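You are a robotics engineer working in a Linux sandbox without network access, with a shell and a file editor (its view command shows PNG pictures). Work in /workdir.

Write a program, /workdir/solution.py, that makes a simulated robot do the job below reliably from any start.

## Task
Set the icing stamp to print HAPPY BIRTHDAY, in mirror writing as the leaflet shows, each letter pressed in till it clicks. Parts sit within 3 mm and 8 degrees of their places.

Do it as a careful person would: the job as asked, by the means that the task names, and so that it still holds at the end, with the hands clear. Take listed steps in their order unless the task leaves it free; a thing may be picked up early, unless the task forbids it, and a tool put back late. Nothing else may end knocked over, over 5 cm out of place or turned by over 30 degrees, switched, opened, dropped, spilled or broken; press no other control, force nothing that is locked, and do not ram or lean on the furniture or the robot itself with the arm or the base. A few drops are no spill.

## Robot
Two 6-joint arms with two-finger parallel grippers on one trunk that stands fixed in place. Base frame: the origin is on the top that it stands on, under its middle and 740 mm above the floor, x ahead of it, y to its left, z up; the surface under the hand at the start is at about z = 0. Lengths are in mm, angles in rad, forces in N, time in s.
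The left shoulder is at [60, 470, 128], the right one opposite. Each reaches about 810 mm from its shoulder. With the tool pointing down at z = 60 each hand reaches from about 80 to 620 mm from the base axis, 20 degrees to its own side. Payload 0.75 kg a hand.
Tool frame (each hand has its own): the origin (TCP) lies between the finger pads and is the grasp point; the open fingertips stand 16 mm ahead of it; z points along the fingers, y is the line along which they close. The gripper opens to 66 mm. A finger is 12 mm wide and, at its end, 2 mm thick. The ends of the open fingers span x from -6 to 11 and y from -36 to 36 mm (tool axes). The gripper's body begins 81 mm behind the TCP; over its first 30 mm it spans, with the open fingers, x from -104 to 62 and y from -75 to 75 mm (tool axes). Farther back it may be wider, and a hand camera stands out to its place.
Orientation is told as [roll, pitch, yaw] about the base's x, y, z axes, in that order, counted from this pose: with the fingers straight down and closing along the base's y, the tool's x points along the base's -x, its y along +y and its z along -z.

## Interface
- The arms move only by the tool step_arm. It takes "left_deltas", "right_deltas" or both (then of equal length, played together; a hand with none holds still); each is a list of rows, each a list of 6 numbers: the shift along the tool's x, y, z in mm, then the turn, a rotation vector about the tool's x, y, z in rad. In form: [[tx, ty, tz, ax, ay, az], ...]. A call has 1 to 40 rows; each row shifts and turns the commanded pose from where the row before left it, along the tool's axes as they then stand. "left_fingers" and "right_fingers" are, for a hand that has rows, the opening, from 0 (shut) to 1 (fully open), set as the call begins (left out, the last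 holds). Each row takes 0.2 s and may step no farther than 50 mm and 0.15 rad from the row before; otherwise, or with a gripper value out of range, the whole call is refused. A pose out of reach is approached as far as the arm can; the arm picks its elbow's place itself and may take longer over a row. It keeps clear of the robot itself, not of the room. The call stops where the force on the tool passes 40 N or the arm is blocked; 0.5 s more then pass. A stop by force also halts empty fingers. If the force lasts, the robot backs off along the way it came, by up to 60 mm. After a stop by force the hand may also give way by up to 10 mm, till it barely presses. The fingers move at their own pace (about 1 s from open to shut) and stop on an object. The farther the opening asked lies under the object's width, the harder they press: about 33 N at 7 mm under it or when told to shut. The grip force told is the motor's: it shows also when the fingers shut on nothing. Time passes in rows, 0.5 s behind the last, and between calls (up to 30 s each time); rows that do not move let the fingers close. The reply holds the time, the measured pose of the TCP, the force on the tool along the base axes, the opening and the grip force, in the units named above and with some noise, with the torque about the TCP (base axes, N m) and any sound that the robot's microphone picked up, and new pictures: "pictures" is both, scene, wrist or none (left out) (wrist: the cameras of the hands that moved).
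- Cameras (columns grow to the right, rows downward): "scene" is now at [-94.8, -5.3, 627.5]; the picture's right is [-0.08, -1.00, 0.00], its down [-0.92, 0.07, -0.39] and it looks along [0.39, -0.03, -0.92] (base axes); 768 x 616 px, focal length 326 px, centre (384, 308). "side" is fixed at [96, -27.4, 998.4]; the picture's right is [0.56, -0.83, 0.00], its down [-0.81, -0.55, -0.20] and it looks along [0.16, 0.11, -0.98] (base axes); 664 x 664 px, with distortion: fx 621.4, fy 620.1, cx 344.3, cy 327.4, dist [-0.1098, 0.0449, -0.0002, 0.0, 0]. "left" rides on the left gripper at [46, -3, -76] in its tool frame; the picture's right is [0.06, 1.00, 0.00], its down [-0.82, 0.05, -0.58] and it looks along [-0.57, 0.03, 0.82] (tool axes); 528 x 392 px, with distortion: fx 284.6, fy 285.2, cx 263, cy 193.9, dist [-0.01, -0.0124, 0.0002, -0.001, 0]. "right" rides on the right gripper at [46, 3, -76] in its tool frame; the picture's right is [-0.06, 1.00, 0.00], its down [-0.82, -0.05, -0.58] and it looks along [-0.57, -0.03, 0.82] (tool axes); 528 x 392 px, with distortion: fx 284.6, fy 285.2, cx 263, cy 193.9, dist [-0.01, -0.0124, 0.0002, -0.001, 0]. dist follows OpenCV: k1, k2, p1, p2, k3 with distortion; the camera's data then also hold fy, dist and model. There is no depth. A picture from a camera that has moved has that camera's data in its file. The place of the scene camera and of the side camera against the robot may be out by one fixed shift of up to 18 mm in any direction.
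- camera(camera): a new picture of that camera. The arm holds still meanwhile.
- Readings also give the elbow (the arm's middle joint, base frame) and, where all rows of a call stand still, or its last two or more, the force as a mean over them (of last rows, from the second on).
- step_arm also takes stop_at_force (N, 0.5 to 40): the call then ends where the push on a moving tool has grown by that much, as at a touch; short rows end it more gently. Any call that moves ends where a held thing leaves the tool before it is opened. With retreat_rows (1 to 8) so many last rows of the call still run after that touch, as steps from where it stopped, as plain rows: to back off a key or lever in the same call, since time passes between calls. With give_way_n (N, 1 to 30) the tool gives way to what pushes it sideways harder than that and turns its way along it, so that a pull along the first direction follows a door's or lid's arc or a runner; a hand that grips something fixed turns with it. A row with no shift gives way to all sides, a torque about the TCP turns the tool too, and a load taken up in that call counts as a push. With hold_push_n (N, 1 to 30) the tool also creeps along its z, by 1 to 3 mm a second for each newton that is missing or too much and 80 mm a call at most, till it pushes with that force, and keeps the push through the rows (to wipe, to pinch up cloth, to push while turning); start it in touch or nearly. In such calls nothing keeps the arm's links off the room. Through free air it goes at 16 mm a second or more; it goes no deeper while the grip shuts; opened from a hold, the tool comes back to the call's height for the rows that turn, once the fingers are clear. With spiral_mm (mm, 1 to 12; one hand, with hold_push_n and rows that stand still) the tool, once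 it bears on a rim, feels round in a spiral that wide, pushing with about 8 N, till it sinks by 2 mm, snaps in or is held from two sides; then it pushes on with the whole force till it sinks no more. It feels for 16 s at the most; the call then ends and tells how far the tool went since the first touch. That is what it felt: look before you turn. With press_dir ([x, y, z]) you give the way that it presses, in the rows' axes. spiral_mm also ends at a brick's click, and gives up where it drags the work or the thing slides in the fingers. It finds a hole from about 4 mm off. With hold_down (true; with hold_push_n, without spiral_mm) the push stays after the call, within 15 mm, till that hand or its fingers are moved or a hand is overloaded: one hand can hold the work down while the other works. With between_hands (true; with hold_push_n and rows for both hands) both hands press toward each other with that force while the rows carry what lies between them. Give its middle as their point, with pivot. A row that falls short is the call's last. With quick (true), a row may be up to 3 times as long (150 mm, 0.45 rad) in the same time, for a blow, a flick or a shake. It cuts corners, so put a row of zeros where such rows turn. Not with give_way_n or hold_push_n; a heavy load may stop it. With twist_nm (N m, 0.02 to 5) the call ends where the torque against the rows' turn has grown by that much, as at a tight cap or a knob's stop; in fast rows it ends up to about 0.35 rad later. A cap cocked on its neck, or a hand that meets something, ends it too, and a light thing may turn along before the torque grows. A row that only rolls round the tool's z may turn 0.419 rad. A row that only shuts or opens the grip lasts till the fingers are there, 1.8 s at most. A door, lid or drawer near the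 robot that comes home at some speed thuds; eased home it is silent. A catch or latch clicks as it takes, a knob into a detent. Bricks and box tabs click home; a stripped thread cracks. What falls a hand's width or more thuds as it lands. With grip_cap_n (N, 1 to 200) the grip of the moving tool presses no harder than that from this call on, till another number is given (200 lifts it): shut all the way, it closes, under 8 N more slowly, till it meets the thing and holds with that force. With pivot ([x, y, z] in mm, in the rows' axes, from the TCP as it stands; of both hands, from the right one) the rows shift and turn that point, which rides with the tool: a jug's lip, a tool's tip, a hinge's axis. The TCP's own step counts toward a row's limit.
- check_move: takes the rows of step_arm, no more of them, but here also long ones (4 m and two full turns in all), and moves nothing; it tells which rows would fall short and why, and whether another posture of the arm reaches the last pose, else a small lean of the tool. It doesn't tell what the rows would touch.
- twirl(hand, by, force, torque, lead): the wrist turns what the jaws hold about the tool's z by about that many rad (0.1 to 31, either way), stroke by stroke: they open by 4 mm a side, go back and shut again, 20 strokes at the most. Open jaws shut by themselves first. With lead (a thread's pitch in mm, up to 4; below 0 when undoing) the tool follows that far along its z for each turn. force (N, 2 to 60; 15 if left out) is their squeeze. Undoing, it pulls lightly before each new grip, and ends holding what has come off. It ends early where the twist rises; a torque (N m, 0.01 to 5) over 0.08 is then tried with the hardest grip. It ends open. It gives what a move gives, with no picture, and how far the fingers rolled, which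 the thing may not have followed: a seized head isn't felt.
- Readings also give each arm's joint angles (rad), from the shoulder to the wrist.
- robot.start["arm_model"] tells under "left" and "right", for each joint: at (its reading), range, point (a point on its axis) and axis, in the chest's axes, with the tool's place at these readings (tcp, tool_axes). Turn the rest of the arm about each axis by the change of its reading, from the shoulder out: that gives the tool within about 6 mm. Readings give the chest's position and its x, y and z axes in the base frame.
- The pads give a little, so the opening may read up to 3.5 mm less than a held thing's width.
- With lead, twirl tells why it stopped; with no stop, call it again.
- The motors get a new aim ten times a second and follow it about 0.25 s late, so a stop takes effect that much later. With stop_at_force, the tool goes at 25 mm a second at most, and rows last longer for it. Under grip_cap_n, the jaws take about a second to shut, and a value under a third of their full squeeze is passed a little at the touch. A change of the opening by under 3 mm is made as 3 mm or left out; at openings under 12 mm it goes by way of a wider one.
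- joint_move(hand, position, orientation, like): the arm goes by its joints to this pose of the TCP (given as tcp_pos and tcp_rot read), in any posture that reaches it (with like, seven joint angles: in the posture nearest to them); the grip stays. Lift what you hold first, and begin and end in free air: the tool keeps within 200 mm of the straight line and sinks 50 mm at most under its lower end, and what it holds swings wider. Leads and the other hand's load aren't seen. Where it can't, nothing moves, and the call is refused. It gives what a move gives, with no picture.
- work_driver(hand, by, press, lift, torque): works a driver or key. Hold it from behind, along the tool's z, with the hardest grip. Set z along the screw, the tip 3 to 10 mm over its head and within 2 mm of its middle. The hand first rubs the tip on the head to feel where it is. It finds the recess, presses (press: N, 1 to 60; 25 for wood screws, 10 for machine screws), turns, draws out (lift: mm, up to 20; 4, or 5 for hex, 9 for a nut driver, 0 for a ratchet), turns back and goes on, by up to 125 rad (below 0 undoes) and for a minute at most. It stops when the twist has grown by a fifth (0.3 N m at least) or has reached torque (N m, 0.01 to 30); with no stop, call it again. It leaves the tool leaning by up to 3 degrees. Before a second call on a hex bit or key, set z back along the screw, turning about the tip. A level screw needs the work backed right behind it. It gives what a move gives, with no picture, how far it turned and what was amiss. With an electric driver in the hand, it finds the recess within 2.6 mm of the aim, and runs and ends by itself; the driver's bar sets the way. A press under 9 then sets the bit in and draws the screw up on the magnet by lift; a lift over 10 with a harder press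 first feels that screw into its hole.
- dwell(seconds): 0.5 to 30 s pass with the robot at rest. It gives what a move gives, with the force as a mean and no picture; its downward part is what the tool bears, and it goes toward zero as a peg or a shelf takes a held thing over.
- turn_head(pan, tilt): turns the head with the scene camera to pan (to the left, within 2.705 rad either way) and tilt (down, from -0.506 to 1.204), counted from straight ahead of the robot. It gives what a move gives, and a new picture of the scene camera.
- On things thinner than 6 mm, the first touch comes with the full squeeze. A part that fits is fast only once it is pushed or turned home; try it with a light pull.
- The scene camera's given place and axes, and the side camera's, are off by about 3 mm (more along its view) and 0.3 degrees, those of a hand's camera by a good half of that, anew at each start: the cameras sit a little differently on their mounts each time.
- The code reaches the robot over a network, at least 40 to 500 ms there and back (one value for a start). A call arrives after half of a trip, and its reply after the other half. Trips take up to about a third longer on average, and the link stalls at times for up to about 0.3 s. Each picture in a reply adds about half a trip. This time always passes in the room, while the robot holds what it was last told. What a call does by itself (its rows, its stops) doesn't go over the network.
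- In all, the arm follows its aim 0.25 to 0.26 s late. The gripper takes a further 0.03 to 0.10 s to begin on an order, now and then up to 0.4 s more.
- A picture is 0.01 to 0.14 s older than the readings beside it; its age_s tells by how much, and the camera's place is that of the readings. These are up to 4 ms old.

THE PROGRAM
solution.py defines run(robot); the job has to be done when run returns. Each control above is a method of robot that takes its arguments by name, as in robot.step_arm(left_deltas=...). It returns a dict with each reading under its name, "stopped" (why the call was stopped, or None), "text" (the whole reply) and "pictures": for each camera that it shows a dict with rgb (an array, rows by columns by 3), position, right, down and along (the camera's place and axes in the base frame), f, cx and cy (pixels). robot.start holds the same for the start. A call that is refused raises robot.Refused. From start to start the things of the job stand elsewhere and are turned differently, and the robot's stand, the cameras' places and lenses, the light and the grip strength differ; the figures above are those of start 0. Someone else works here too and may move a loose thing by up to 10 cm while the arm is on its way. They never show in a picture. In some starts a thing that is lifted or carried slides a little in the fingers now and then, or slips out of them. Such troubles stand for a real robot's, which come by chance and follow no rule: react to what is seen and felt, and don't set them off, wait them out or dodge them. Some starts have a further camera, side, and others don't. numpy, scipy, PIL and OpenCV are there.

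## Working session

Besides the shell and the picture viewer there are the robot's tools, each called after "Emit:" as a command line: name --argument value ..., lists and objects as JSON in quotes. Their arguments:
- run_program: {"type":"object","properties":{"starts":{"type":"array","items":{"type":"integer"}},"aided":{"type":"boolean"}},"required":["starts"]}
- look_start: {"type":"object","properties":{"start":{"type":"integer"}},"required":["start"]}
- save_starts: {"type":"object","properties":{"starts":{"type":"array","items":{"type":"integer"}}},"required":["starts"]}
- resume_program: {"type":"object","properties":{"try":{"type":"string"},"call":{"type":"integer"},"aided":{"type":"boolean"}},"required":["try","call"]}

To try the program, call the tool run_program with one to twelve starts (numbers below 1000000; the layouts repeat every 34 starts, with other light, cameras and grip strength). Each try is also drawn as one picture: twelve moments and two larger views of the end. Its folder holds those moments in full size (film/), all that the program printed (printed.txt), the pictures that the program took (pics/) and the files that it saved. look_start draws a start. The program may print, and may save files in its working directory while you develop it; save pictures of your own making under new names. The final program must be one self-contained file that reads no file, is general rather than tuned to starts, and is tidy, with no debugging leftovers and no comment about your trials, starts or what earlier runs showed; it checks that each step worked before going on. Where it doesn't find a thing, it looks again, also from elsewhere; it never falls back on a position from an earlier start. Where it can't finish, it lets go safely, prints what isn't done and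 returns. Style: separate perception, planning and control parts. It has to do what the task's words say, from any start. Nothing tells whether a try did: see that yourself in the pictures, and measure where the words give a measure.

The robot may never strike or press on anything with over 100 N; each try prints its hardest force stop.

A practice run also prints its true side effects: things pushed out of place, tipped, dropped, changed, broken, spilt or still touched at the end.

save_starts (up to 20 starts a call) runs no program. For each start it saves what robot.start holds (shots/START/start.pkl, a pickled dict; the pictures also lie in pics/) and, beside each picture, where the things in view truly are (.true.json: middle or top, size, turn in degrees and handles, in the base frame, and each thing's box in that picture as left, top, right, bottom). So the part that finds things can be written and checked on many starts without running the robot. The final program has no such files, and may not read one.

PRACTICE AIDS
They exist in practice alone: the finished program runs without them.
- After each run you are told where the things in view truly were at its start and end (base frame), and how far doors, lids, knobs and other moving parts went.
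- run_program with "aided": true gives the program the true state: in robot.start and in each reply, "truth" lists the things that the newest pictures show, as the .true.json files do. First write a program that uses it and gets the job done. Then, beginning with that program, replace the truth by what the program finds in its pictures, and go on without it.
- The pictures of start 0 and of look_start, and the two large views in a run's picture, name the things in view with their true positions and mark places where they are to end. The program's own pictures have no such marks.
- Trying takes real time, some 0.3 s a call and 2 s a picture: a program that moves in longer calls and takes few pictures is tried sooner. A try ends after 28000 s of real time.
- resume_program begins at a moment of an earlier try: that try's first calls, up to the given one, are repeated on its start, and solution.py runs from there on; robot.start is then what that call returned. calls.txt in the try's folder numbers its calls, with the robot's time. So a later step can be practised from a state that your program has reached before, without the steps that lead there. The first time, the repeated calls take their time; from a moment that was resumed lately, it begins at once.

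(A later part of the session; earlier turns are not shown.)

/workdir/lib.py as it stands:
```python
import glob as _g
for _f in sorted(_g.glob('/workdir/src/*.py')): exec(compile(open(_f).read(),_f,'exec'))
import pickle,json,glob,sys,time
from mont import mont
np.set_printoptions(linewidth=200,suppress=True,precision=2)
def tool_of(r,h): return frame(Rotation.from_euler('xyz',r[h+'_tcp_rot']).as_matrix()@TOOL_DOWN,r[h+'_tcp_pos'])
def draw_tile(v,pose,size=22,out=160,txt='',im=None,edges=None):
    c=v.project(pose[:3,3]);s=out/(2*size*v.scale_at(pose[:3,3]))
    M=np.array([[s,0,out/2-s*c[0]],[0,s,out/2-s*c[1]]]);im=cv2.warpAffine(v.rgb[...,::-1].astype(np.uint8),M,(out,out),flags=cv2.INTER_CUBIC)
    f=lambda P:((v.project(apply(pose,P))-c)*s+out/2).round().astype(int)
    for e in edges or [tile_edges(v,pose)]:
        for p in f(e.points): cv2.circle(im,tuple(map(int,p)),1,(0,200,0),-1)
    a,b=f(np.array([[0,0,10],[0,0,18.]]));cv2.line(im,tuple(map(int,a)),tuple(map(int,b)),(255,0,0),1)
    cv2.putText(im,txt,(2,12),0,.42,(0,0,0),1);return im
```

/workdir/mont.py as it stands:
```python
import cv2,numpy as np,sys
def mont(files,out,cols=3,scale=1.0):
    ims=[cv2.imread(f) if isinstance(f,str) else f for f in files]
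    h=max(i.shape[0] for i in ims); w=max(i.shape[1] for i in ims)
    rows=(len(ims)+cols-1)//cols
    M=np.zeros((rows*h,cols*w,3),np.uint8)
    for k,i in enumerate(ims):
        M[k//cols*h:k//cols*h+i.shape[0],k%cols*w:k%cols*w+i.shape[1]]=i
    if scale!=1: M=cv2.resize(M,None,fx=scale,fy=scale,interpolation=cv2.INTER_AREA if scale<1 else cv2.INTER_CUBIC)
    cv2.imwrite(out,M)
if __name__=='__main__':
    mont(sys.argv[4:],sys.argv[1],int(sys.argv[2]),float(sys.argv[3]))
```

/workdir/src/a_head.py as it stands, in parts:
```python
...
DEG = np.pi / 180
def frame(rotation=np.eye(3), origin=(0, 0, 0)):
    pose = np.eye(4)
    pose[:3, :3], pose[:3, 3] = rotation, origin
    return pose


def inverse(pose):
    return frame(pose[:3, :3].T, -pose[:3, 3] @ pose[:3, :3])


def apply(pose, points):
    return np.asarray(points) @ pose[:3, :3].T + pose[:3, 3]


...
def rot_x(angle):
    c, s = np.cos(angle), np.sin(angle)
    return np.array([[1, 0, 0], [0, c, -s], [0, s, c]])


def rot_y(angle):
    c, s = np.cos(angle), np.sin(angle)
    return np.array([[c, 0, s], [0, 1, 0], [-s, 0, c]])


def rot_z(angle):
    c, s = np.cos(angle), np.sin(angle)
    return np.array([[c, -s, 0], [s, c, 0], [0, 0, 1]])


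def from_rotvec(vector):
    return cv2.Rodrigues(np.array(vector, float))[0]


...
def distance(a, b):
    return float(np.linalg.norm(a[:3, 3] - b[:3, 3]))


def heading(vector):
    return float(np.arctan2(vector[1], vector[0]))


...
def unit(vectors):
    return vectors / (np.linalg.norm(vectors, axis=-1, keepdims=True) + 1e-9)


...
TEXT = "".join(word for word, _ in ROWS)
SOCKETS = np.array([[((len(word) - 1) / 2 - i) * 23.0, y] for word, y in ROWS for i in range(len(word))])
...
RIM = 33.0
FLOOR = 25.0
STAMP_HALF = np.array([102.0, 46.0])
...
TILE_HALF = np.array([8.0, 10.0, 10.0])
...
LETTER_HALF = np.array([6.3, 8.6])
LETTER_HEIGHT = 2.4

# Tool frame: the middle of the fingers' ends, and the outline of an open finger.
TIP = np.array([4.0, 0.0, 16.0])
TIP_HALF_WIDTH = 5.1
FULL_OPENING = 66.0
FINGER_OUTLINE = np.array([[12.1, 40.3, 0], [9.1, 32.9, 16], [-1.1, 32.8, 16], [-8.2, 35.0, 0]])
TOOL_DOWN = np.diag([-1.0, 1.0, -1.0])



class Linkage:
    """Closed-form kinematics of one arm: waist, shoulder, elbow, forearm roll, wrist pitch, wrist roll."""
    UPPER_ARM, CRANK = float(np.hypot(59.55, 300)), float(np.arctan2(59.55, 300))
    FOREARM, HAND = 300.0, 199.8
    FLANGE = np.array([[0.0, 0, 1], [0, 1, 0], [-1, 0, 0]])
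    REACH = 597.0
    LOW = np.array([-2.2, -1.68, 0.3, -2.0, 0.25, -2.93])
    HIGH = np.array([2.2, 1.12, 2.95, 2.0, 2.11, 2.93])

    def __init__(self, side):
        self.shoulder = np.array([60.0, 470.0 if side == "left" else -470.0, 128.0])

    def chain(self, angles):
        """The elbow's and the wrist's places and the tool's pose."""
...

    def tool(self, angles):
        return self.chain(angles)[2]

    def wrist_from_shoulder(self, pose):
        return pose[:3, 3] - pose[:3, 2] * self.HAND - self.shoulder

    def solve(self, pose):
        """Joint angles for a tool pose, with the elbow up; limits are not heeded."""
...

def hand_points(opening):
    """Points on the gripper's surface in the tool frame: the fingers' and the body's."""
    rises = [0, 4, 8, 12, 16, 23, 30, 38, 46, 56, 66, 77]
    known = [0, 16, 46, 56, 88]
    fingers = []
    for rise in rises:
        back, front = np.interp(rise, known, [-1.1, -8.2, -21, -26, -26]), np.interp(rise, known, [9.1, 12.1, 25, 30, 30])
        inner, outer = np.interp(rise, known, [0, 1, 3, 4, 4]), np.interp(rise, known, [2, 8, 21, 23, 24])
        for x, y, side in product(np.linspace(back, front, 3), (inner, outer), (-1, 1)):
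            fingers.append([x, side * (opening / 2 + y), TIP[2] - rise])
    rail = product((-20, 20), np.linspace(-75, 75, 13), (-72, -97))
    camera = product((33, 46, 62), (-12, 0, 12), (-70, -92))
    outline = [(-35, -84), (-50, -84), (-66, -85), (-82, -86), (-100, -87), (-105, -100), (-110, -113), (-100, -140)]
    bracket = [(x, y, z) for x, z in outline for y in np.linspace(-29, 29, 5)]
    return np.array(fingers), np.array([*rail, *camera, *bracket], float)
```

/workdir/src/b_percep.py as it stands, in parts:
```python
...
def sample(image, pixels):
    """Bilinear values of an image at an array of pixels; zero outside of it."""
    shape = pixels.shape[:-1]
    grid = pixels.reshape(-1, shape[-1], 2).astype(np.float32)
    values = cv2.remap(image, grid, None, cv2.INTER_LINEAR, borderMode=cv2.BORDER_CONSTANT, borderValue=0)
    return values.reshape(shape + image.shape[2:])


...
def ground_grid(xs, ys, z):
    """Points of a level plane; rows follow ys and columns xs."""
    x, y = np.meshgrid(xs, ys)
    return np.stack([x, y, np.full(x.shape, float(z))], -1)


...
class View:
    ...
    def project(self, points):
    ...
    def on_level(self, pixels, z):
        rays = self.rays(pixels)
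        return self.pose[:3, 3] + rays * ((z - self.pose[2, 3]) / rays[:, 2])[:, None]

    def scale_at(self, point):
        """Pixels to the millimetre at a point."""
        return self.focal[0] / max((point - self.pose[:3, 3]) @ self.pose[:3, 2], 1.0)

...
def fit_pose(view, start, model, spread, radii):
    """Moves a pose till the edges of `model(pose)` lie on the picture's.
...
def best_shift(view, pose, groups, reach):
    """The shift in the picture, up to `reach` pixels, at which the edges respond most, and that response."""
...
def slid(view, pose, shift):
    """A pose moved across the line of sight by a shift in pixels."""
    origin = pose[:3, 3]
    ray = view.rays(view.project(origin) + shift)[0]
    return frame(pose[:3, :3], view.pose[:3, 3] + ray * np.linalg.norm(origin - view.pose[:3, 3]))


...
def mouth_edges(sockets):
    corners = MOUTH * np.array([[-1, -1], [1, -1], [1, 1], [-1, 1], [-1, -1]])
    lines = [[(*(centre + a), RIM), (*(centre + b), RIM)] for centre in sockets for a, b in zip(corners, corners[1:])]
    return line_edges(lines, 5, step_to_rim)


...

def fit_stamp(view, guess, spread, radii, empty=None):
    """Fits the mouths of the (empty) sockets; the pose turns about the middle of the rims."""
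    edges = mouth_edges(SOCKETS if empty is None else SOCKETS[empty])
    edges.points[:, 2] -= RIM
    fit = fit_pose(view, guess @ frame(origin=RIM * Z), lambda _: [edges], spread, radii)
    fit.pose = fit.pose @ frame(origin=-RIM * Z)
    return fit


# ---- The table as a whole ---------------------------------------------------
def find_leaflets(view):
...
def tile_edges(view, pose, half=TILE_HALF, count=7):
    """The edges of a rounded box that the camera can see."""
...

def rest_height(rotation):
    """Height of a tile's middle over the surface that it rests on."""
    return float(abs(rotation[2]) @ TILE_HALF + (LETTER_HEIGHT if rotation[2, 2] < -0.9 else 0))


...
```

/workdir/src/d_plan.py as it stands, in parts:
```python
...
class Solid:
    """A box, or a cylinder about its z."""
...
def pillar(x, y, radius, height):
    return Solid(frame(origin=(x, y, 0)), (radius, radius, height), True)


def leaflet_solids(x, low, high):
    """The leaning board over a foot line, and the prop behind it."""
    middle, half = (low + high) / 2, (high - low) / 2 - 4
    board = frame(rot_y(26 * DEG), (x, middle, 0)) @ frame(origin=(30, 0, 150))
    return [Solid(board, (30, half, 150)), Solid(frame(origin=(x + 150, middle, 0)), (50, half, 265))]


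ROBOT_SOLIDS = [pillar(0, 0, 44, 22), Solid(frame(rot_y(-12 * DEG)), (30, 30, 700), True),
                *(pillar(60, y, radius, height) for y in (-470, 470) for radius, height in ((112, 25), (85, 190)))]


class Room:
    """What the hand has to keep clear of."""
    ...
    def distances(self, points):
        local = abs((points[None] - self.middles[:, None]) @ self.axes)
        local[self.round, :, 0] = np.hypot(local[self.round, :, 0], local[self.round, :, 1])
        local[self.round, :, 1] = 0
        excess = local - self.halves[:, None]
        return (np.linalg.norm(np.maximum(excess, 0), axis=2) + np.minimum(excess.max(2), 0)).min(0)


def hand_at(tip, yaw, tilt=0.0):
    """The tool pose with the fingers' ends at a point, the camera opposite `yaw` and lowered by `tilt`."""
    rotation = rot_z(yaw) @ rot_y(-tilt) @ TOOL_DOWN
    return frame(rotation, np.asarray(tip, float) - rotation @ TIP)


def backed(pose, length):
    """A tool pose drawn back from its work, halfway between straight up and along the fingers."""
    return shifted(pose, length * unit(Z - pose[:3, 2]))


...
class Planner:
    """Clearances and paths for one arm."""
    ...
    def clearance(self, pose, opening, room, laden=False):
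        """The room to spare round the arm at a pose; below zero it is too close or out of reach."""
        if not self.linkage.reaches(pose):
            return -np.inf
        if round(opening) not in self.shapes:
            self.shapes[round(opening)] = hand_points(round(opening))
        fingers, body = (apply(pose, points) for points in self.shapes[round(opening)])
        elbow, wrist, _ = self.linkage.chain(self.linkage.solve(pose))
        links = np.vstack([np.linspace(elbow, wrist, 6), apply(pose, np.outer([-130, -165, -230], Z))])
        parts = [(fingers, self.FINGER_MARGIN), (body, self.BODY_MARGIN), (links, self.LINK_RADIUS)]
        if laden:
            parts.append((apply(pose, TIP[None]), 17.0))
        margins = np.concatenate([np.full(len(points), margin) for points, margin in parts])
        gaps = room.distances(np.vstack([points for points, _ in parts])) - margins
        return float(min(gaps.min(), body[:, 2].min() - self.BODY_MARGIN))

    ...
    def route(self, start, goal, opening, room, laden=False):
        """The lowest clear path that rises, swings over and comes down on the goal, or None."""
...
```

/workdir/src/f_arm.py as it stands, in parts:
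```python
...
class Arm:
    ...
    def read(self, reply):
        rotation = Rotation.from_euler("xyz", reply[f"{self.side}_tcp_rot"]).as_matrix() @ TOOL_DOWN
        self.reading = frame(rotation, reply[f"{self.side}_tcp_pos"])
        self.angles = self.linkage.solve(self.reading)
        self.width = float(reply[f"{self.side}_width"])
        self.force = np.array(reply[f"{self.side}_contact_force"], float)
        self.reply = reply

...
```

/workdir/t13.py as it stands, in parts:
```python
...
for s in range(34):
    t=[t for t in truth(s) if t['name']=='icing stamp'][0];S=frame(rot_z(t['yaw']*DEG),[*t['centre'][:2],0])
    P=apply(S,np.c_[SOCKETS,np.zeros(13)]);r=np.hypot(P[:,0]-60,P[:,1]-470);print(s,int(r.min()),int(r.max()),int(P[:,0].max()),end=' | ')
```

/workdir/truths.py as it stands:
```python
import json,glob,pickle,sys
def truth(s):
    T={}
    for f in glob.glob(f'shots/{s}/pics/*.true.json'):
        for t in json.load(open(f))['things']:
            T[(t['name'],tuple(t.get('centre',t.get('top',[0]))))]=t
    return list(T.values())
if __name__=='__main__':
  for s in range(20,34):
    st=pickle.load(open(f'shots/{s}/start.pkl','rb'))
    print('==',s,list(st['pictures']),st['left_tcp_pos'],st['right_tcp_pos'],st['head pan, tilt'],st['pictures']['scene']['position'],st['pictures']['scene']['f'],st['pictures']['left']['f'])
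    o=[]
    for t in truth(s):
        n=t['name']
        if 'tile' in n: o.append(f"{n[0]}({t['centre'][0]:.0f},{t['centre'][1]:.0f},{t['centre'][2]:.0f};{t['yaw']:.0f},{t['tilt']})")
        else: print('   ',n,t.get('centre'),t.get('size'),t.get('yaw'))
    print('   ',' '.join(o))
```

View /workdir/v/a.png

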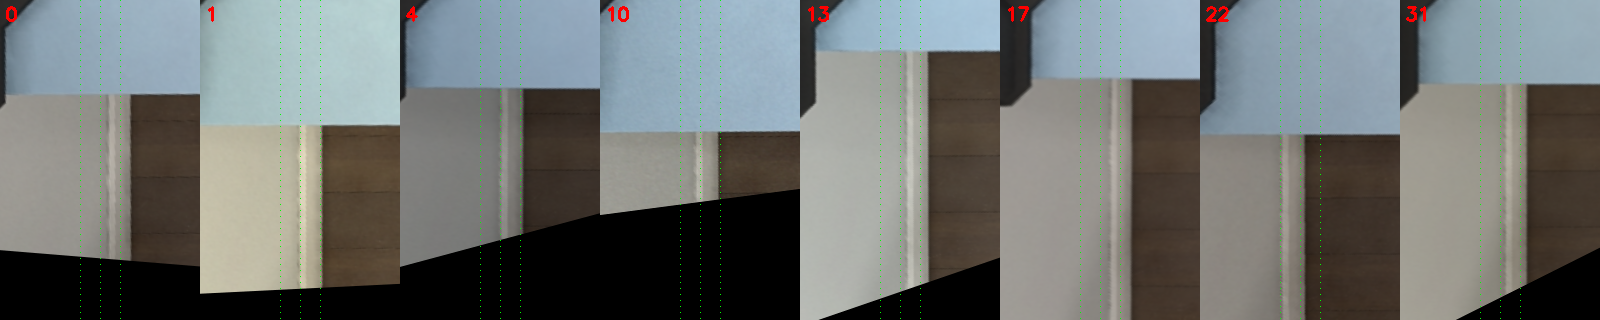

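```bash
cd /workdir && python - <<'EOF'
s=open('src/a_head.py').read()
s=s.replace('''LETTER_HEIGHT = 2.4
''','''LETTER_HEIGHT = 2.4
STROKE_RADIUS = 1.25
BOWL = [(-3.8, 7.3), (0.5, 7.3), (3.5, 6.1), (5, 3.1), (3.5, 0.1), (0.5, -1.1), (-3.8, -1.1)]
STEM = [(-3.8, -7.3), (-3.8, 7.3)]
FONT = {
    "A": [[(-5.2, -7.3), (0, 7.3), (5.2, -7.3)], [(-3.4, -2.5), (3.4, -2.5)]],
    "B": [STEM, [(-3.8, 7.3), (1, 7.3), (3.4, 6.3), (4.3, 3.8), (3.4, 1.3), (1, 0.3), (-3.8, 0.3)],
          [(1, 0.3), (4, -0.9), (5, -3.5), (4, -6.2), (1, -7.3), (-3.8, -7.3)]],
    "D": [STEM, [(-3.8, 7.3), (-0.2, 7.3), (3.2, 5.8), (5, 1.8), (5, -1.8), (3.2, -5.8), (-0.2, -7.3), (-3.8, -7.3)]],
    "E": [[(4.5, 7.3), (-3.8, 7.3), (-3.8, -7.3), (4.5, -7.3)], [(-3.8, 0), (3, 0)]],
    "H": [[(-4.4, -7.3), (-4.4, 7.3)], [(4.4, -7.3), (4.4, 7.3)], [(-4.4, 0), (4.4, 0)]],
    "I": [[(0, -7.3), (0, 7.3)], [(-2.6, 7.3), (2.6, 7.3)], [(-2.6, -7.3), (2.6, -7.3)]],
    "L": [[(-3.8, 7.3), (-3.8, -7.3), (4.5, -7.3)]],
    "P": [STEM, BOWL],
    "R": [STEM, BOWL, [(0.3, -1.1), (5, -7.3)]],
    "T": [[(0, -7.3), (0, 7.3)], [(-5.2, 7.3), (5.2, 7.3)]],
    "V": [[(-5.2, 7.3), (0, -7.3), (5.2, 7.3)]],
    "Y": [[(-5.2, 7.3), (0, 0), (5.2, 7.3)], [(0, 0), (0, -7.3)]],
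}
REVERSIBLE = "HI"
HALF_TURN = frame(rot_z(np.pi))
''')
s=s.replace('''    def tool(self, angles):
        return self.chain(angles)[2]
''','''    def tool(self, angles):
        return self.chain(angles)[2]

    def crank(self, angles):
        """The corner of the upper arm, which stands out behind the elbow."""
        return self.shoulder + rot_z(angles[0]) @ rot_y(angles[1]) @ Z * 300
''')
s=s.replace('''def hand_points(opening):''','''def socket_pose(index, lift=0.0):
    """The pose of a tile in its socket, or `lift` higher, in the stamp's frame."""
    return frame(origin=(*SOCKETS[index], FLOOR + TILE_HALF[2] + lift))


def rest_height(rotation):
    """Height of a tile's middle over the surface that it rests on."""
    return float(abs(rotation[2]) @ TILE_HALF + (LETTER_HEIGHT if rotation[2, 2] < -0.9 else 0))


def levelled(pose, level=0.0):
    """A tile's pose once it has come to rest on the face that is nearest to the bottom."""
    axis = abs(pose[2, :3]).argmax()
    up = pose[:3, axis] * np.sign(pose[2, axis])
    rotation = from_rotvec(unit(np.cross(up, Z)) * np.arccos(min(up[2], 1))) @ pose[:3, :3]
    return frame(rotation, (*pose[:2, 3], level + rest_height(rotation)))


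def is_upright(pose):
    return pose[2, 2] > 0.8


def hand_points(opening):''')
open('src/a_head.py','w').write(s)

s=open('src/b_percep.py').read()
a=s.index('def rest_height');s=s[:a]+'''def find_resting_tile(view, near, reach=10.0, level=0.0):
    """The body of a tile that rests within `reach` of a point, or None; the side of its letter is left open."""
    pixels = int(np.ceil((reach + 3) * view.scale_at(np.r_[near[:2], level + 10])))
    trials = []
    for rest, yaws in ((rot_y(np.pi / 2), np.arange(0, 90, 6)), (np.eye(3), np.arange(0, 180, 6))):
        guesses = []
        for yaw in yaws * DEG:
            pose = frame(rot_z(yaw) @ rest, (near[0], near[1], level + rest_height(rest)))
            shift, response = best_shift(view, pose, [tile_edges(view, pose, count=5)], pixels)
            origin = view.on_level(view.project(pose[:3, 3]) + shift, pose[2, 3])[0]
            guesses.append((response, frame(pose[:3, :3], origin)))
        trials += [pose for _, pose in sorted(guesses, key=lambda guess: -guess[0])[:2]]
    fits = [fit_tile(view, pose, [DEG, DEG, 0.2, 9, 9, 1.0], 0) for pose in trials]
    return max(filter(None, fits), key=lambda fit: tile_contrast(view, fit.pose) + 0.5 * fit.share, default=None)


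def tile_contrast(view, pose):
    return best_shift(view, pose, [tile_edges(view, pose)], 0)[1]


def fit_tile(view, guess, spread, reach):
    """Fits a tile that shows within `reach` millimetres of where it is expected, or gives None."""
    pixels = int(reach * view.scale_at(guess[:3, 3]))
    start = slid(view, guess, best_shift(view, guess, [tile_edges(view, guess)], pixels)[0])
    fit = fit_pose(view, start, lambda pose: [tile_edges(view, pose)], spread, (3, 2.5, 2, 1.5))
    good = fit.share > 0.6 and fit.matched >= 20 and tile_contrast(view, fit.pose) > 0.3
    return fit if good else None


def letter_sides(pose):
    """The four poses in which a tile's body looks the same, with the letter on different faces."""
    return [pose @ frame(rot_x(quarter * np.pi / 2)) for quarter in range(4)]


def glyph(letter, xs, ys):
    """A mirrored letter as seen from above."""
    points = ground_grid(-xs, ys, 0)[..., :2]
    gap = np.full(points.shape[:2], np.inf)
    for stroke in FONT[letter]:
        for a, b in zip(np.array(stroke[:-1]), np.array(stroke[1:])):
            part = np.clip((points - a) @ (b - a) / ((b - a) @ (b - a)), 0, 1)
            gap = np.minimum(gap, np.linalg.norm(points - a - part[..., None] * (b - a), axis=2))
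    return np.clip((STROKE_RADIUS - gap) / 0.9 + 0.6, 0, 1).astype(np.float32)


def read_letter(view, pose):
    """The letter on a tile's face and the tile's pose with its head toward +y, or None if it is not plain."""
    xs, ys = np.arange(-8.5, 8.6, 0.25), np.arange(-10.5, 10.6, 0.25)
    face = ground_grid(xs, ys, TILE_HALF[2] + LETTER_HEIGHT / 2)
    scores = {}
    for turned in (False, True):
        ink = sample(view.redness, view.project(apply(pose @ HALF_TURN if turned else pose, face)))
        for letter in FONT:
            if not (turned and letter in REVERSIBLE):
                match = cv2.matchTemplate(ink, glyph(letter, xs[6:-6], ys[6:-6]), cv2.TM_CCOEFF_NORMED)
                scores[letter, turned] = float(match.max())
    first, second = sorted(scores, key=scores.get, reverse=True)[:2]
    if scores[first] < 0.7 or scores[first] - scores[second] < 0.03:
        return None
    return first[0], pose @ HALF_TURN if first[1] else pose


'''
a=s.index('def fit_stamp');b=s.index('# ---- The table as a whole')
s=s[:a]+'''def fit_stamp(view, guess, spread, radii, seated=()):
    """Fits the mouths of the empty sockets; the pose turns about the middle of the rims."""
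    edges = mouth_edges([centre for index, centre in enumerate(SOCKETS) if index not in seated])
    edges.points[:, 2] -= RIM
    fit = fit_pose(view, guess @ frame(origin=RIM * Z), lambda _: [edges], spread, radii)
    fit.pose = fit.pose @ frame(origin=-RIM * Z)
    return fit


'''+s[b:]
open('src/b_percep.py','w').write(s)

s=open('src/d_plan.py').read()
s=s.replace('''ROBOT_SOLIDS = [pillar(0, 0, 44, 22), Solid(frame(rot_y(-12 * DEG)), (30, 30, 700), True),
                *(pillar(60, y, radius, height) for y in (-470, 470) for radius, height in ((112, 25), (85, 190)))]
''','''ROBOT_SOLIDS = [pillar(0, 0, 44, 22), Solid(frame(rot_y(-12 * DEG)), (30, 30, 700), True),
                *(pillar(60, y, radius, height) for y in (-470, 470) for radius, height in ((112, 25), (85, 190)))]
SIDE_WALL = Solid(frame(origin=(300, 698, 0)), (900, 100, 1200))
TALL_KIT = Solid(frame(origin=(340, -470, 0)), (100, 120, 205))
''')
s=s.replace('''        elbow, wrist, _ = self.linkage.chain(self.linkage.solve(pose))
''','''        angles = self.linkage.solve(pose)
        elbow, wrist, _ = self.linkage.chain(angles)
''').replace('''(links, self.LINK_RADIUS)]''','''(links, self.LINK_RADIUS),
                 (self.linkage.crank(angles)[None], 32.0)]''')
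s+='''@dataclass(eq=False)
class Tile:
    """What is known of a loose tile: first its spot, after a close look its pose, then its letter."""
    spot: np.ndarray
    pose: np.ndarray = None
    letter: str = None
    setbacks: int = 0

    def put(self, pose):
        self.pose, self.spot = pose, pose[:2, 3].copy()

    @property
    def solid(self):
        if self.pose is None:
            return pillar(*self.spot, 18, 23)
        return Solid(self.pose @ frame(origin=LETTER_HEIGHT / 2 * Z), TILE_HALF + 1 + LETTER_HEIGHT / 2 * Z)


@dataclass
class Workplace:
    """What is known of the table."""
    stamp: np.ndarray = None
    leaflets: list = field(default_factory=list)
    tiles: list = field(default_factory=list)
    seated: list = field(default_factory=list)
    blanks: list = field(default_factory=list)

    def room(self, without=None):
        kit_edge = min([-170.0] + [tile.spot[1] - 35 for tile in self.tiles])
        solids = ROBOT_SOLIDS + [SIDE_WALL, TALL_KIT, Solid(frame(origin=(330, kit_edge - 250, 0)), (200, 250, 28))]
        for foot in self.leaflets:
            solids += leaflet_solids(*foot)
        if self.stamp is not None:
            solids.append(Solid(self.stamp, (*STAMP_HALF, RIM)))
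            solids += [Solid(self.stamp @ socket_pose(index), TILE_HALF + LETTER_HEIGHT * Z) for index in self.seated]
        return Room(solids + [tile.solid for tile in self.tiles if tile is not without])

    def may_be_tile(self, spot, eye):
        """Whether a white spot, seen from `eye`, is neither a part of something known nor already ruled out."""
        point = np.r_[spot, 14.0]
        ray = unit(point - eye)
        top = RIM + (15 if self.seated else 2)
        covers = [Solid(self.stamp, (*(STAMP_HALF - 3), top))] + ROBOT_SOLIDS + [SIDE_WALL]
        for x, low, high in self.leaflets:
            covers += leaflet_solids(x - 5, low - 10, high + 10)
        sight = point - ray * np.arange(0, 300, 3.0)[:, None]
        ruled_out = any(np.linalg.norm(spot - blank) < 12 for blank in self.blanks)
        return -215 < spot[1] < 570 and spot[0] < 630 and not ruled_out and Room(covers).distances(sight).min() > 0

    def note_spots(self, spots, eye):
        """Adds the spots that belong to no known tile."""
        for spot in spots:
            if self.may_be_tile(spot, eye) and all(np.linalg.norm(spot - tile.spot) > 16 for tile in self.tiles):
                self.tiles.append(Tile(spot))


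@dataclass
class Grip:
    """A way to take a tile: the side that the camera looks toward (one of the tile's axes) and the hand's tilt."""
    toward: np.ndarray
    tilt: float
    rise: float = 0.0

    @property
    def width(self):
        return 2 * float(abs(self.across) @ (TILE_HALF + LETTER_HEIGHT / 2 * Z))

    @property
    def opening(self):
        return self.width + 14


'''
open('src/d_plan.py','w').write(s)
EOF
```

```text
(no output)
```

```bash
cd /workdir && python - <<'EOF'
s=open('src/d_plan.py').read()
a=s.index('@dataclass\nclass Grip');s=s[:a]+'''@dataclass
class Grip:
    """A way to take a tile: the arm, the tool's pose in the tile's frame and the opening beforehand."""
    side: str
    hold: np.ndarray
    opening: float
    spare: float


@dataclass
class Move:
    """A grip, and the pose in which the tile is let go."""
    grip: Grip
    place: np.ndarray


def grip_width(hold):
    return 2 * float(abs(hold[:3, 1]) @ (TILE_HALF + LETTER_HEIGHT / 2 * Z))


def hold_toward(pose, toward, tilt, rise=0.0):
    return inverse(pose) @ hand_at(pose[:3, 3] + rise * Z, heading(toward), tilt)


def level_axes(pose):
    return [sign * axis for axis in pose[:3, :3].T if abs(axis[2]) < 0.5 for sign in (1, -1)]


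class Tactics:
    """Chooses where to look from, how to take a tile and where to put it.

    A lying tile is taken with the hand leaning over its letter and set down with the hand leaning
    the other way, which stands it up. Where there is no room for that, it is first put elsewhere.
    """
    HOVER = 30.0
    TAKE_TILT, LEAVE_TILT = 45 * DEG, -37 * DEG
    SETTING_RISE = 2.5
    AMPLE = 6.0

    def __init__(self, planners, workplace):
        self.planners, self.workplace = planners, workplace

    # ---- Looking
    def stamp_viewpoints(self, side, count):
        """Poses from which the stamp is seen, as unlike as can be, the most upright one first."""
        planner, room = self.planners[side], self.workplace.room()
        centre = apply(self.workplace.stamp, RIM * Z)
        azimuth = heading(centre - planner.linkage.shoulder)
        poses = []
        for yaw, tilt in product(np.arange(-150, 151, 30) * DEG, np.array([-45, -30, 0, 15, 30]) * DEG):
            rotation = hand_at((0, 0, 0), azimuth + yaw, tilt)[:3, :3]
            options = [frame(rotation, centre - rotation @ [10 - 0.25 * far, 0, far]) for far in (100, 140, 190, 260)]
            poses += [pose for pose in options if apply(pose, TIP)[2] > 90
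                      and planner.clearance(pose, FULL_OPENING, room) > 30][:1]
        if not poses:
            return []
        angles = np.array([planner.linkage.solve(pose) for pose in poses])
        chosen = [int(np.argmin([distance(pose, self.workplace.stamp) / 100 + 3 * pose[2, 2] for pose in poses]))]
        while len(chosen) < min(count, len(poses)):
            unlike = np.linalg.norm((angles[:, None] - angles[chosen]) * [3, 3, 3, 2, 2, 0.7], axis=2).min(1)
            chosen.append(int(unlike.argmax()))
        return [poses[index] for index in chosen[:1] + sorted(chosen[1:], key=lambda index: angles[index, 5])]

    def viewpoint(self, spot, used):
        """The arm and the pose for a look down on a spot, from a side unlike the `used` poses'."""
        room, options = self.workplace.room(), []
        for side, planner in self.planners.items():
            azimuth = heading(spot - planner.linkage.shoulder[:2])
            for yaw, tilt in product(np.arange(-135, 136, 45) * DEG, np.array([0, -15, -30, -42, 15, 30]) * DEG):
                pose = backed(hand_at((*spot, 12), azimuth + yaw, tilt), 58)
                alike = max([pose[:3, 0] @ other[:3, 0] + 1 for other in used], default=0)
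                options.append((abs(tilt + 8 * DEG) + 0.05 * abs(yaw) + 0.7 * alike + 0.6 * (side == "right"), side, pose))
        for _, side, pose in sorted(options, key=lambda option: option[0]):
            if self.planners[side].clearance(pose, FULL_OPENING, room) > Planner.TRAVEL_MARGIN:
                return side, pose
        return None

    # ---- Gripping
    def spare(self, side, tool, opening, room):
        planner = self.planners[side]
        spare = planner.clearance(tool, opening, room)
        return spare if spare < 0 else min(spare, planner.clearance(backed(tool, self.HOVER), opening, room))

    def grips(self, side, pose, holds, room):
        """Those of the holds, each given with a cost, for which there is room; the best first."""
        options = []
        for hold, cost in holds:
            for gap, extra in ((14, 0), (9, 2)):
                opening = grip_width(hold) + gap
                spare = self.spare(side, pose @ hold, opening, room)
                if spare > 0:
                    options.append((cost + extra - min(spare, self.AMPLE), Grip(side, hold, opening, spare - extra)))
                if spare > self.AMPLE or spare == -np.inf:
                    break
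        return [grip for _, grip in sorted(options, key=lambda option: option[0])]

    def turning_holds(self, pose):
        """Holds from which a quarter turn brings the letter nearer to the top."""
        sides = level_axes(pose) if pose[2, 2] < -0.8 else [] if is_upright(pose) else [-pose[:3, 2]]
        return [(hold_toward(pose, toward, self.TAKE_TILT), 0) for toward in sides]

    def shifting_holds(self, pose):
        holds = [(hold_toward(pose, toward, tilt * DEG), abs(tilt) / 20)
                 for toward in level_axes(pose) for tilt in (0, 12, -12, 24, -24, 36, -36, 45)]
        return [(hold, cost + 2 * abs(hold[2, 1])) for hold, cost in holds]

    def setting_holds(self, index):
        """Holds on an upright tile with which the left hand fits over a socket."""
        room, holds = self.workplace.room(), []
        for toward, tilt in product((X, -X), (0, 12, -12, 24, -24)):
            hold = hold_toward(frame(), toward, tilt * DEG, self.SETTING_RISE + abs(tilt) / 20)
            tool = self.workplace.stamp @ socket_pose(index, 12) @ hold
            spare = self.spare("left", tool, grip_width(hold) + 10, room)
            if spare > 0:
                holds.append((hold, abs(tilt) / 3 + (toward[0] < 0) - min(spare, self.AMPLE)))
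        return holds

    def setting_grip(self, tile, index):
        """The grip with which a tile goes straight into its socket, or None."""
        if not is_upright(tile.pose):
            return None
        holds, room = self.setting_holds(index), self.workplace.room(tile)
        grips = self.grips("left", tile.pose, holds, room)
        if not grips and tile.letter in REVERSIBLE:
            tile.put(tile.pose @ HALF_TURN)
            grips = self.grips("left", tile.pose, holds, room)
        return grips[0] if grips else None

    # ---- Putting down
    def free_spots(self, near, room):
        """Spots in easy reach of the left arm with room round them, the nearest first."""
        spots = ground_grid(np.arange(70.0, 520, 18), np.arange(-90.0, 500, 18), 10).reshape(-1, 3)
        reach = np.linalg.norm((spots - self.planners["left"].linkage.shoulder)[:, :2], axis=1)
        gaps = room.distances(spots)
        cost = np.linalg.norm(spots[:, :2] - near, axis=1) + 2 * np.maximum(abs(reach - 400) - 90, 0) - 3 * gaps.clip(0, 55)
        return [spots[index, :2] for index in np.argsort(cost) if gaps[index] > 32 and 240 < reach[index] < 570]

    def prospect(self, pose, room, index):
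        """The room that the left hand will have for its next step with a tile."""
        if not is_upright(pose):
            return max([grip.spare for grip in self.grips("left", pose, self.turning_holds(pose), room)], default=-1)
        if index is not None:
            return max([grip.spare for grip in self.grips("left", pose, self.setting_holds(index), room)], default=-1)
        return min(self.spare("left", pose @ hold_toward(frame(), toward, 0), 34, room) for toward in (X, -X))

    def placing(self, tile, grip, turn, index):
        """A move that puts a gripped tile where it is handy, after the hand's tilt has changed by `turn`."""
        room = self.workplace.room(tile)
        tool = tile.pose @ grip.hold
        rotation = from_rotvec(-turn * tool[:3, 1]) @ tile.pose[:3, :3]
        height = abs(rotation[2]) @ TILE_HALF + LETTER_HEIGHT * (rotation[2, 2] < -0.8) + 0.7
        shoulder = self.planners[grip.side].linkage.shoulder[:2]
        spots = [spot for spot in self.free_spots(tile.spot, room) if np.linalg.norm(spot - shoulder) < 690]
        best = (0, None)
        for count, spot in enumerate(spots):
            for yaw in np.array([0, 30, -30, 60, -60, 90, -90, 120, -120, 150, -150, 180]) * DEG:
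                place = frame(rot_z(yaw) @ rotation, (*spot, height))
                spare = self.spare(grip.side, place @ grip.hold, grip.opening, room)
                if spare > best[0]:
                    best = max(best, (min(spare, self.prospect(levelled(place), room, index)), Move(grip, place)),
                               key=lambda option: option[0])
                if best[0] > self.AMPLE + 2 - count / 10:
                    return best[1]
        return best[1]

    def move(self, tile, index=None):
        """The next move that brings a tile nearer to standing ready for its socket (if known), or None."""
        room = self.workplace.room(tile)
        turning = (self.turning_holds(tile.pose), self.LEAVE_TILT - self.TAKE_TILT)
        shifting = (self.shifting_holds(tile.pose), 0.0)
        for least in (2.0, 0.0):
            for side, (holds, turn) in product(("left", "right"), (turning, shifting)):
                grips = [grip for grip in self.grips(side, tile.pose, holds, room) if grip.spare > least - 2 * (not least)]
                for grip in grips[:3]:
                    move = self.placing(tile, grip, turn, index)
                    if move is not None:
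                        return move
        return None


'''
open('src/d_plan.py','w').write(s)
EOF
cat > sim_plan.py <<'EOF'
exec(open('lib.py').read())
from truths import truth
rng=np.random.default_rng(int(sys.argv[3]) if len(sys.argv)>3 else 0)
for s in range(int(sys.argv[1]),int(sys.argv[2])):
    t0=time.time();T=truth(s);t=[t for t in T if t['name']=='icing stamp'][0]
    W=Workplace(stamp=frame(rot_z(t['yaw']*DEG),[*t['centre'][:2],0]))
    hd=[t for t in T if t['name']=='roller handle'][0]['centre'];dx,dy=hd[0]-285,hd[1]+460
    W.leaflets=[(443+dx,-66+dy,368+dy),(443+dx,-520,-254+dy)]
    true={}
    for t in T:
        if 'tile' in t['name'] and t['tilt']:
            k=Tile(np.array(t['centre'][:2],float));W.tiles.append(k)
            true[k]=(frame(rot_z(rng.uniform(0,6.28))@rot_y(np.pi/2)@rot_z(np.pi*rng.integers(2)),[*t['centre'][:2],8]),t['name'][0].upper())
    for l,x,y in(('E',238,354),('V',177,0),('L',304,-54)):
        k=Tile(np.array([x+dx,y+dy],float));W.tiles.append(k);true[k]=(frame(rot_z(1.57),[*k.spot,10]),l)
    P={h:Planner(Linkage(h)) for h in('left','right')};Ta=Tactics(P,W)
    out=[len(Ta.stamp_viewpoints('left',10)),len(Ta.stamp_viewpoints('right',8))]
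    at={'left':hand_at((250,470,320),0),'right':hand_at((290,-420,320),.2)};hi=[]
    def go(side,goal,op,room,laden=False):
        p=P[side].route(at[side],goal,op,room,laden)
        if p is None: out.append(f'NOROUTE{side[0]}{apply(at[side],TIP).round()}{apply(goal,TIP).round()}')
        elif laden: hi.append(max(apply(x,TIP)[2] for x in p))
        at[side]=goal
    def do(k,idx):
        m=Ta.move(k,idx)
        if m is None: out.append(f'FAIL{k.spot.round()}');return False
        g=m.grip;go(g.side,backed(k.pose@g.hold,30),g.opening,W.room());go(g.side,backed(m.place@g.hold,30),20,W.room(k),True)
        out.append(g.side[0]+('U' if is_upright(m.place) else 's')+(f'({g.spare:.0f})' if g.spare<3 else ''));k.put(levelled(m.place));return True
    for i,l in enumerate(TEXT):
        while not any(k.letter==l for k in W.tiles):
            c=[k for k in W.tiles if k.letter is None and not k.setbacks]
            if not c: break
            k=min(c,key=lambda k:np.linalg.norm(k.spot-W.stamp[:2,3]));v=Ta.viewpoint(k.spot,[])
            if v is None: out.append(f'NOVIEW{k.spot}')
            else: go(v[0],v[1],66,W.room())
            k.put(true[k][0])
            while not is_upright(k.pose):
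                if not do(k,None): k.setbacks=1;break
            else: k.letter=true[k][1]
        c=[k for k in W.tiles if k.letter==l]
        if not c: out.append('MISSING');continue
        k=c[0];g=Ta.setting_grip(k,i)
        if g is None:
            out.append('re');do(k,i);g=Ta.setting_grip(k,i)
        if g is None: out.append('NOSET')
        else:
            tl=np.arccos(-g.hold[2,2])/DEG;out.append(l+(f'{tl:.0f}' if tl>1 else '')+'.')
            go('left',backed(k.pose@g.hold,30),g.opening,W.room());go('left',W.stamp@socket_pose(i,30)@g.hold,20,W.room(k),True)
        W.tiles.remove(k);W.seated.append(i)
    print(s,f'{time.time()-t0:.0f}s',*out,'high',[int(h) for h in hi if h>90],flush=True)
EOF
(python sim_plan.py 0 17 > /tmp/a.txt 2>&1 & python sim_plan.py 17 34 > /tmp/b.txt 2>&1; wait); cat /tmp/a.txt /tmp/b.txt
```

```text
Traceback (most recent call last):
  File "/workdir/sim_plan.py", line 7, in <module>
    hd=[t for t in T if t['name']=='roller handle'][0]['centre'];dx,dy=hd[0]-285,hd[1]+460
       ~~~~~~~~~~~~~~~~~~~~~~~~~~~~~~~~~~~~~~~~~~~~^^^
IndexError: list index out of range
17 4s 10 8 ls lU lU ls lU ls lU H. ls lU lU lU lU(2) ls lU A. P. lU ls lU ls lU ls lU P. Y. B. I. R. T. H. D. A. Y. high []
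18 4s 10 5 lU ls lU ls lU lU lU ls lU ls lU lU H. A. P. ls lU P. Y. B. I. ls lU ls lU ls lU ls lU R. T. H. D. A. Y. high []
Traceback (most recent call last):
  File "/workdir/sim_plan.py", line 7, in <module>
    hd=[t for t in T if t['name']=='roller handle'][0]['centre'];dx,dy=hd[0]-285,hd[1]+460
       ~~~~~~~~~~~~~~~~~~~~~~~~~~~~~~~~~~~~~~~~~~~~^^^
IndexError: list index out of range
```

```bash
cd /workdir && sed -i "s/^    hd=\[t for t in T if.*/    dx=[50,0,50,0,50,100,100,100,0,100,0,50,100,100,50,100,50,50,100,100,50,100,0,50,50,50,100,100,50,50,50,50,50,100][s];dy=50*(s in(3,9,19,22,33))/" sim_plan.py && (python sim_plan.py 0 17 > /tmp/a.txt 2>&1 & python sim_plan.py 17 34 > /tmp/b.txt 2>&1; wait); cat /tmp/a.txt /tmp/b.txt | sed 's/ls lU/sU/g; s/ lU/ U/g'
```

```text
0 5s 10 7 sU sU sU H. A. P. sU sU sU U P. U U Y. sU B. U I. R. T. sU H. D. A. sU Y. high []
1 5s 10 5 sU sU sU sU H. sU A. P. sU sU sU P. sU sU sU Y. sU B. I. R. T. H. D. A. sU Y. high []
2 6s 10 5 sU sU sU H. sU sU sU A. P. P. sU sU sU Y. U(3) sU ls NOROUTEl[492. 438.  36.][511. 454.  40.] U NOROUTEl[511. 454.  40.][ 388. -106.   68.] sU B. I. R. T. H. D. A. Y. high []
3 5s 10 5 sU sU sU H. A. sU sU sU sU U sU sU P. U sU rs U P. Y. B. I. R. T. H. D. A. Y. high [130]
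4 6s 10 8 sU sU sU U(3) U ls(3) U sU H. A. P. P. sU sU Y. B. sU sU I. R. T. H. D. U U A. Y. high []
5 4s 10 5 sU H. sU U sU U sU A. P. U U sU P. Y. B. U U U I. R. T. H. sU D. A. Y. high []
6 3s 10 7 sU sU sU sU U sU U H. A. P. U U U sU P. Y. sU rs U B. I. R. T. H. D. A. Y. high []
7 5s 10 8 sU sU NOROUTEl[141.  34.  36.][137.  10.  40.] U U sU H. sU A. P. U(3) sU sU sU P. Y. B. I. R. U T. H. U D. sU A. Y. high []
8 5s 10 7 sU U H. A. ls(3) U sU sU U U(3) sU sU sU U NOROUTEl[372. 462.  70.][354. 467.  36.] U P. sU P. Y. B. I. R. T. H. D. A. Y. high [320, 220]
9 4s 10 5 sU sU sU sU U H. A. sU P. sU ls NOROUTEl[365. 472.  36.][385. 465.  40.] U sU sU sU NOROUTEl[440.  49.  40.][525. 474.  70.] sU rs U P. Y. B. I. R. T. H. D. A. Y. high []
10 5s 10 8 sU H. sU A. sU P. U sU P. sU sU sU sU sU Y. B. U NOROUTEl[ 61. 218.  40.][121. -65.  70.] U sU I. R. T. H. D. A. Y. high []
11 5s 10 5 U sU sU sU sU H. A. P. sU U ls NOROUTEl[454. 388.  36.][443. 404.  40.] U U sU sU P. Y. B. I. R. T. H. U(3) U D. A. Y. high []
12 4s 10 8 sU sU U sU sU sU U sU sU sU H. A. P. sU rU P. Y. B. I. R. T. H. D. A. sU Y. high [130]
13 4s 10 8 sU U sU U H. A. U P. sU sU rs U ls(2) U P. Y. B. I. U R. sU NOROUTEl[350. 437.  40.][254. 458.  70.] sU T. sU H. D. A. Y. high []
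14 5s 10 8 sU sU sU H. sU sU sU A. P. U P. Y. sU sU U sU B. I. R. U(2) U T. H. D. A. Y. high [220]
15 4s 10 2 sU U U H. sU U sU U A. P. P12. sU U sU Y12. sU sU rs U B. I. R. T. H. D12. A12. Y12. high [130, 220]
16 5s 10 7 sU sU sU sU sU sU U U ls(2) U U H. A. P. P. Y. B. U sU I. R. T. U H. D. A. Y. high []
17 4s 10 8 sU U sU sU H. sU U U U(2) sU A. P. U sU sU sU P. Y. B. I. R. T. H. D. A. Y. high []
18 4s 10 5 U sU sU U U sU sU U H. A. P. sU P. Y. B. I. sU sU sU sU R. T. H. D. A. Y. high []
19 5s 10 6 U U sU sU sU sU sU sU H. A. sU sU NOROUTEl[378. 482.  70.][370. 482.  38.] NOROUTEl[370. 482.  38.][376. 486.  39.] sU P. U sU P. Y. B. I. R. T. H. D. A. Y12. high []
20 4s 10 8 sU sU sU H. A. P. sU sU U sU U(3) sU U U P. Y. B. I. R. T. sU sU H. D. A. Y. high []
21 5s 10 5 sU sU sU sU U U sU sU sU H. A. P. sU P. Y. B. I. R. T. sU U sU H. D. A. Y. high []
22 5s 10 5 sU H. sU sU U sU sU sU A. U sU P. sU P. Y. B. I. R. T. U H. U ls(2) U D. A. Y. high []
23 5s 10 5 U sU H. sU U sU sU sU A. P. U sU P. Y. B. I. R. sU T. sU sU H. U D. A. Y. high []
24 5s 10 5 sU sU sU sU sU H. A. P. U sU sU sU sU sU sU sU P. Y. B. I. R. T. H. D. A. Y. high []
25 6s 10 5 sU sU sU sU sU sU sU H. A. P. U P. Y. B. sU U sU sU I. R. T. U(3) H. D. A. Y. high [130]
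26 4s 10 7 U U sU sU U U sU sU sU H. A. P. sU P. Y. B. I. sU U sU R. T. H. D. A. Y. high []
27 4s 10 5 sU sU U sU H. A. P. sU sU U(3) sU P. Y. sU U B. sU I. R. T. H. rs U sU D. A. Y. high []
28 6s 10 5 sU sU H. sU U sU U U A. sU P. sU sU sU sU P. Y. B. I. R. T. H. D. A. sU Y. high [130]
29 5s 10 8 U sU sU sU sU sU sU sU H. A. P. P. Y. B. I. sU U(3) sU R. T. H. D. sU A. rs U Y. high []
30 4s 10 7 sU U(2) sU H. U sU A. U P. sU sU sU U sU sU sU P. Y. B. I. R. T. H. D. A. Y. high []
31 5s 10 7 sU sU H. sU sU sU sU U sU sU A. P. P. Y. B. I. R. T. U U sU H. D. sU A. Y. high []
32 5s 10 7 sU U H. sU sU sU U U A. U sU U sU U P. sU P. Y. B. I. R. T. H. D. A. Y. high [130]
33 4s 10 1 sU sU sU sU H. A. U U sU U P. sU U U(2) sU U P. Y. B. I. R. T. H. D. A. Y. high []
```

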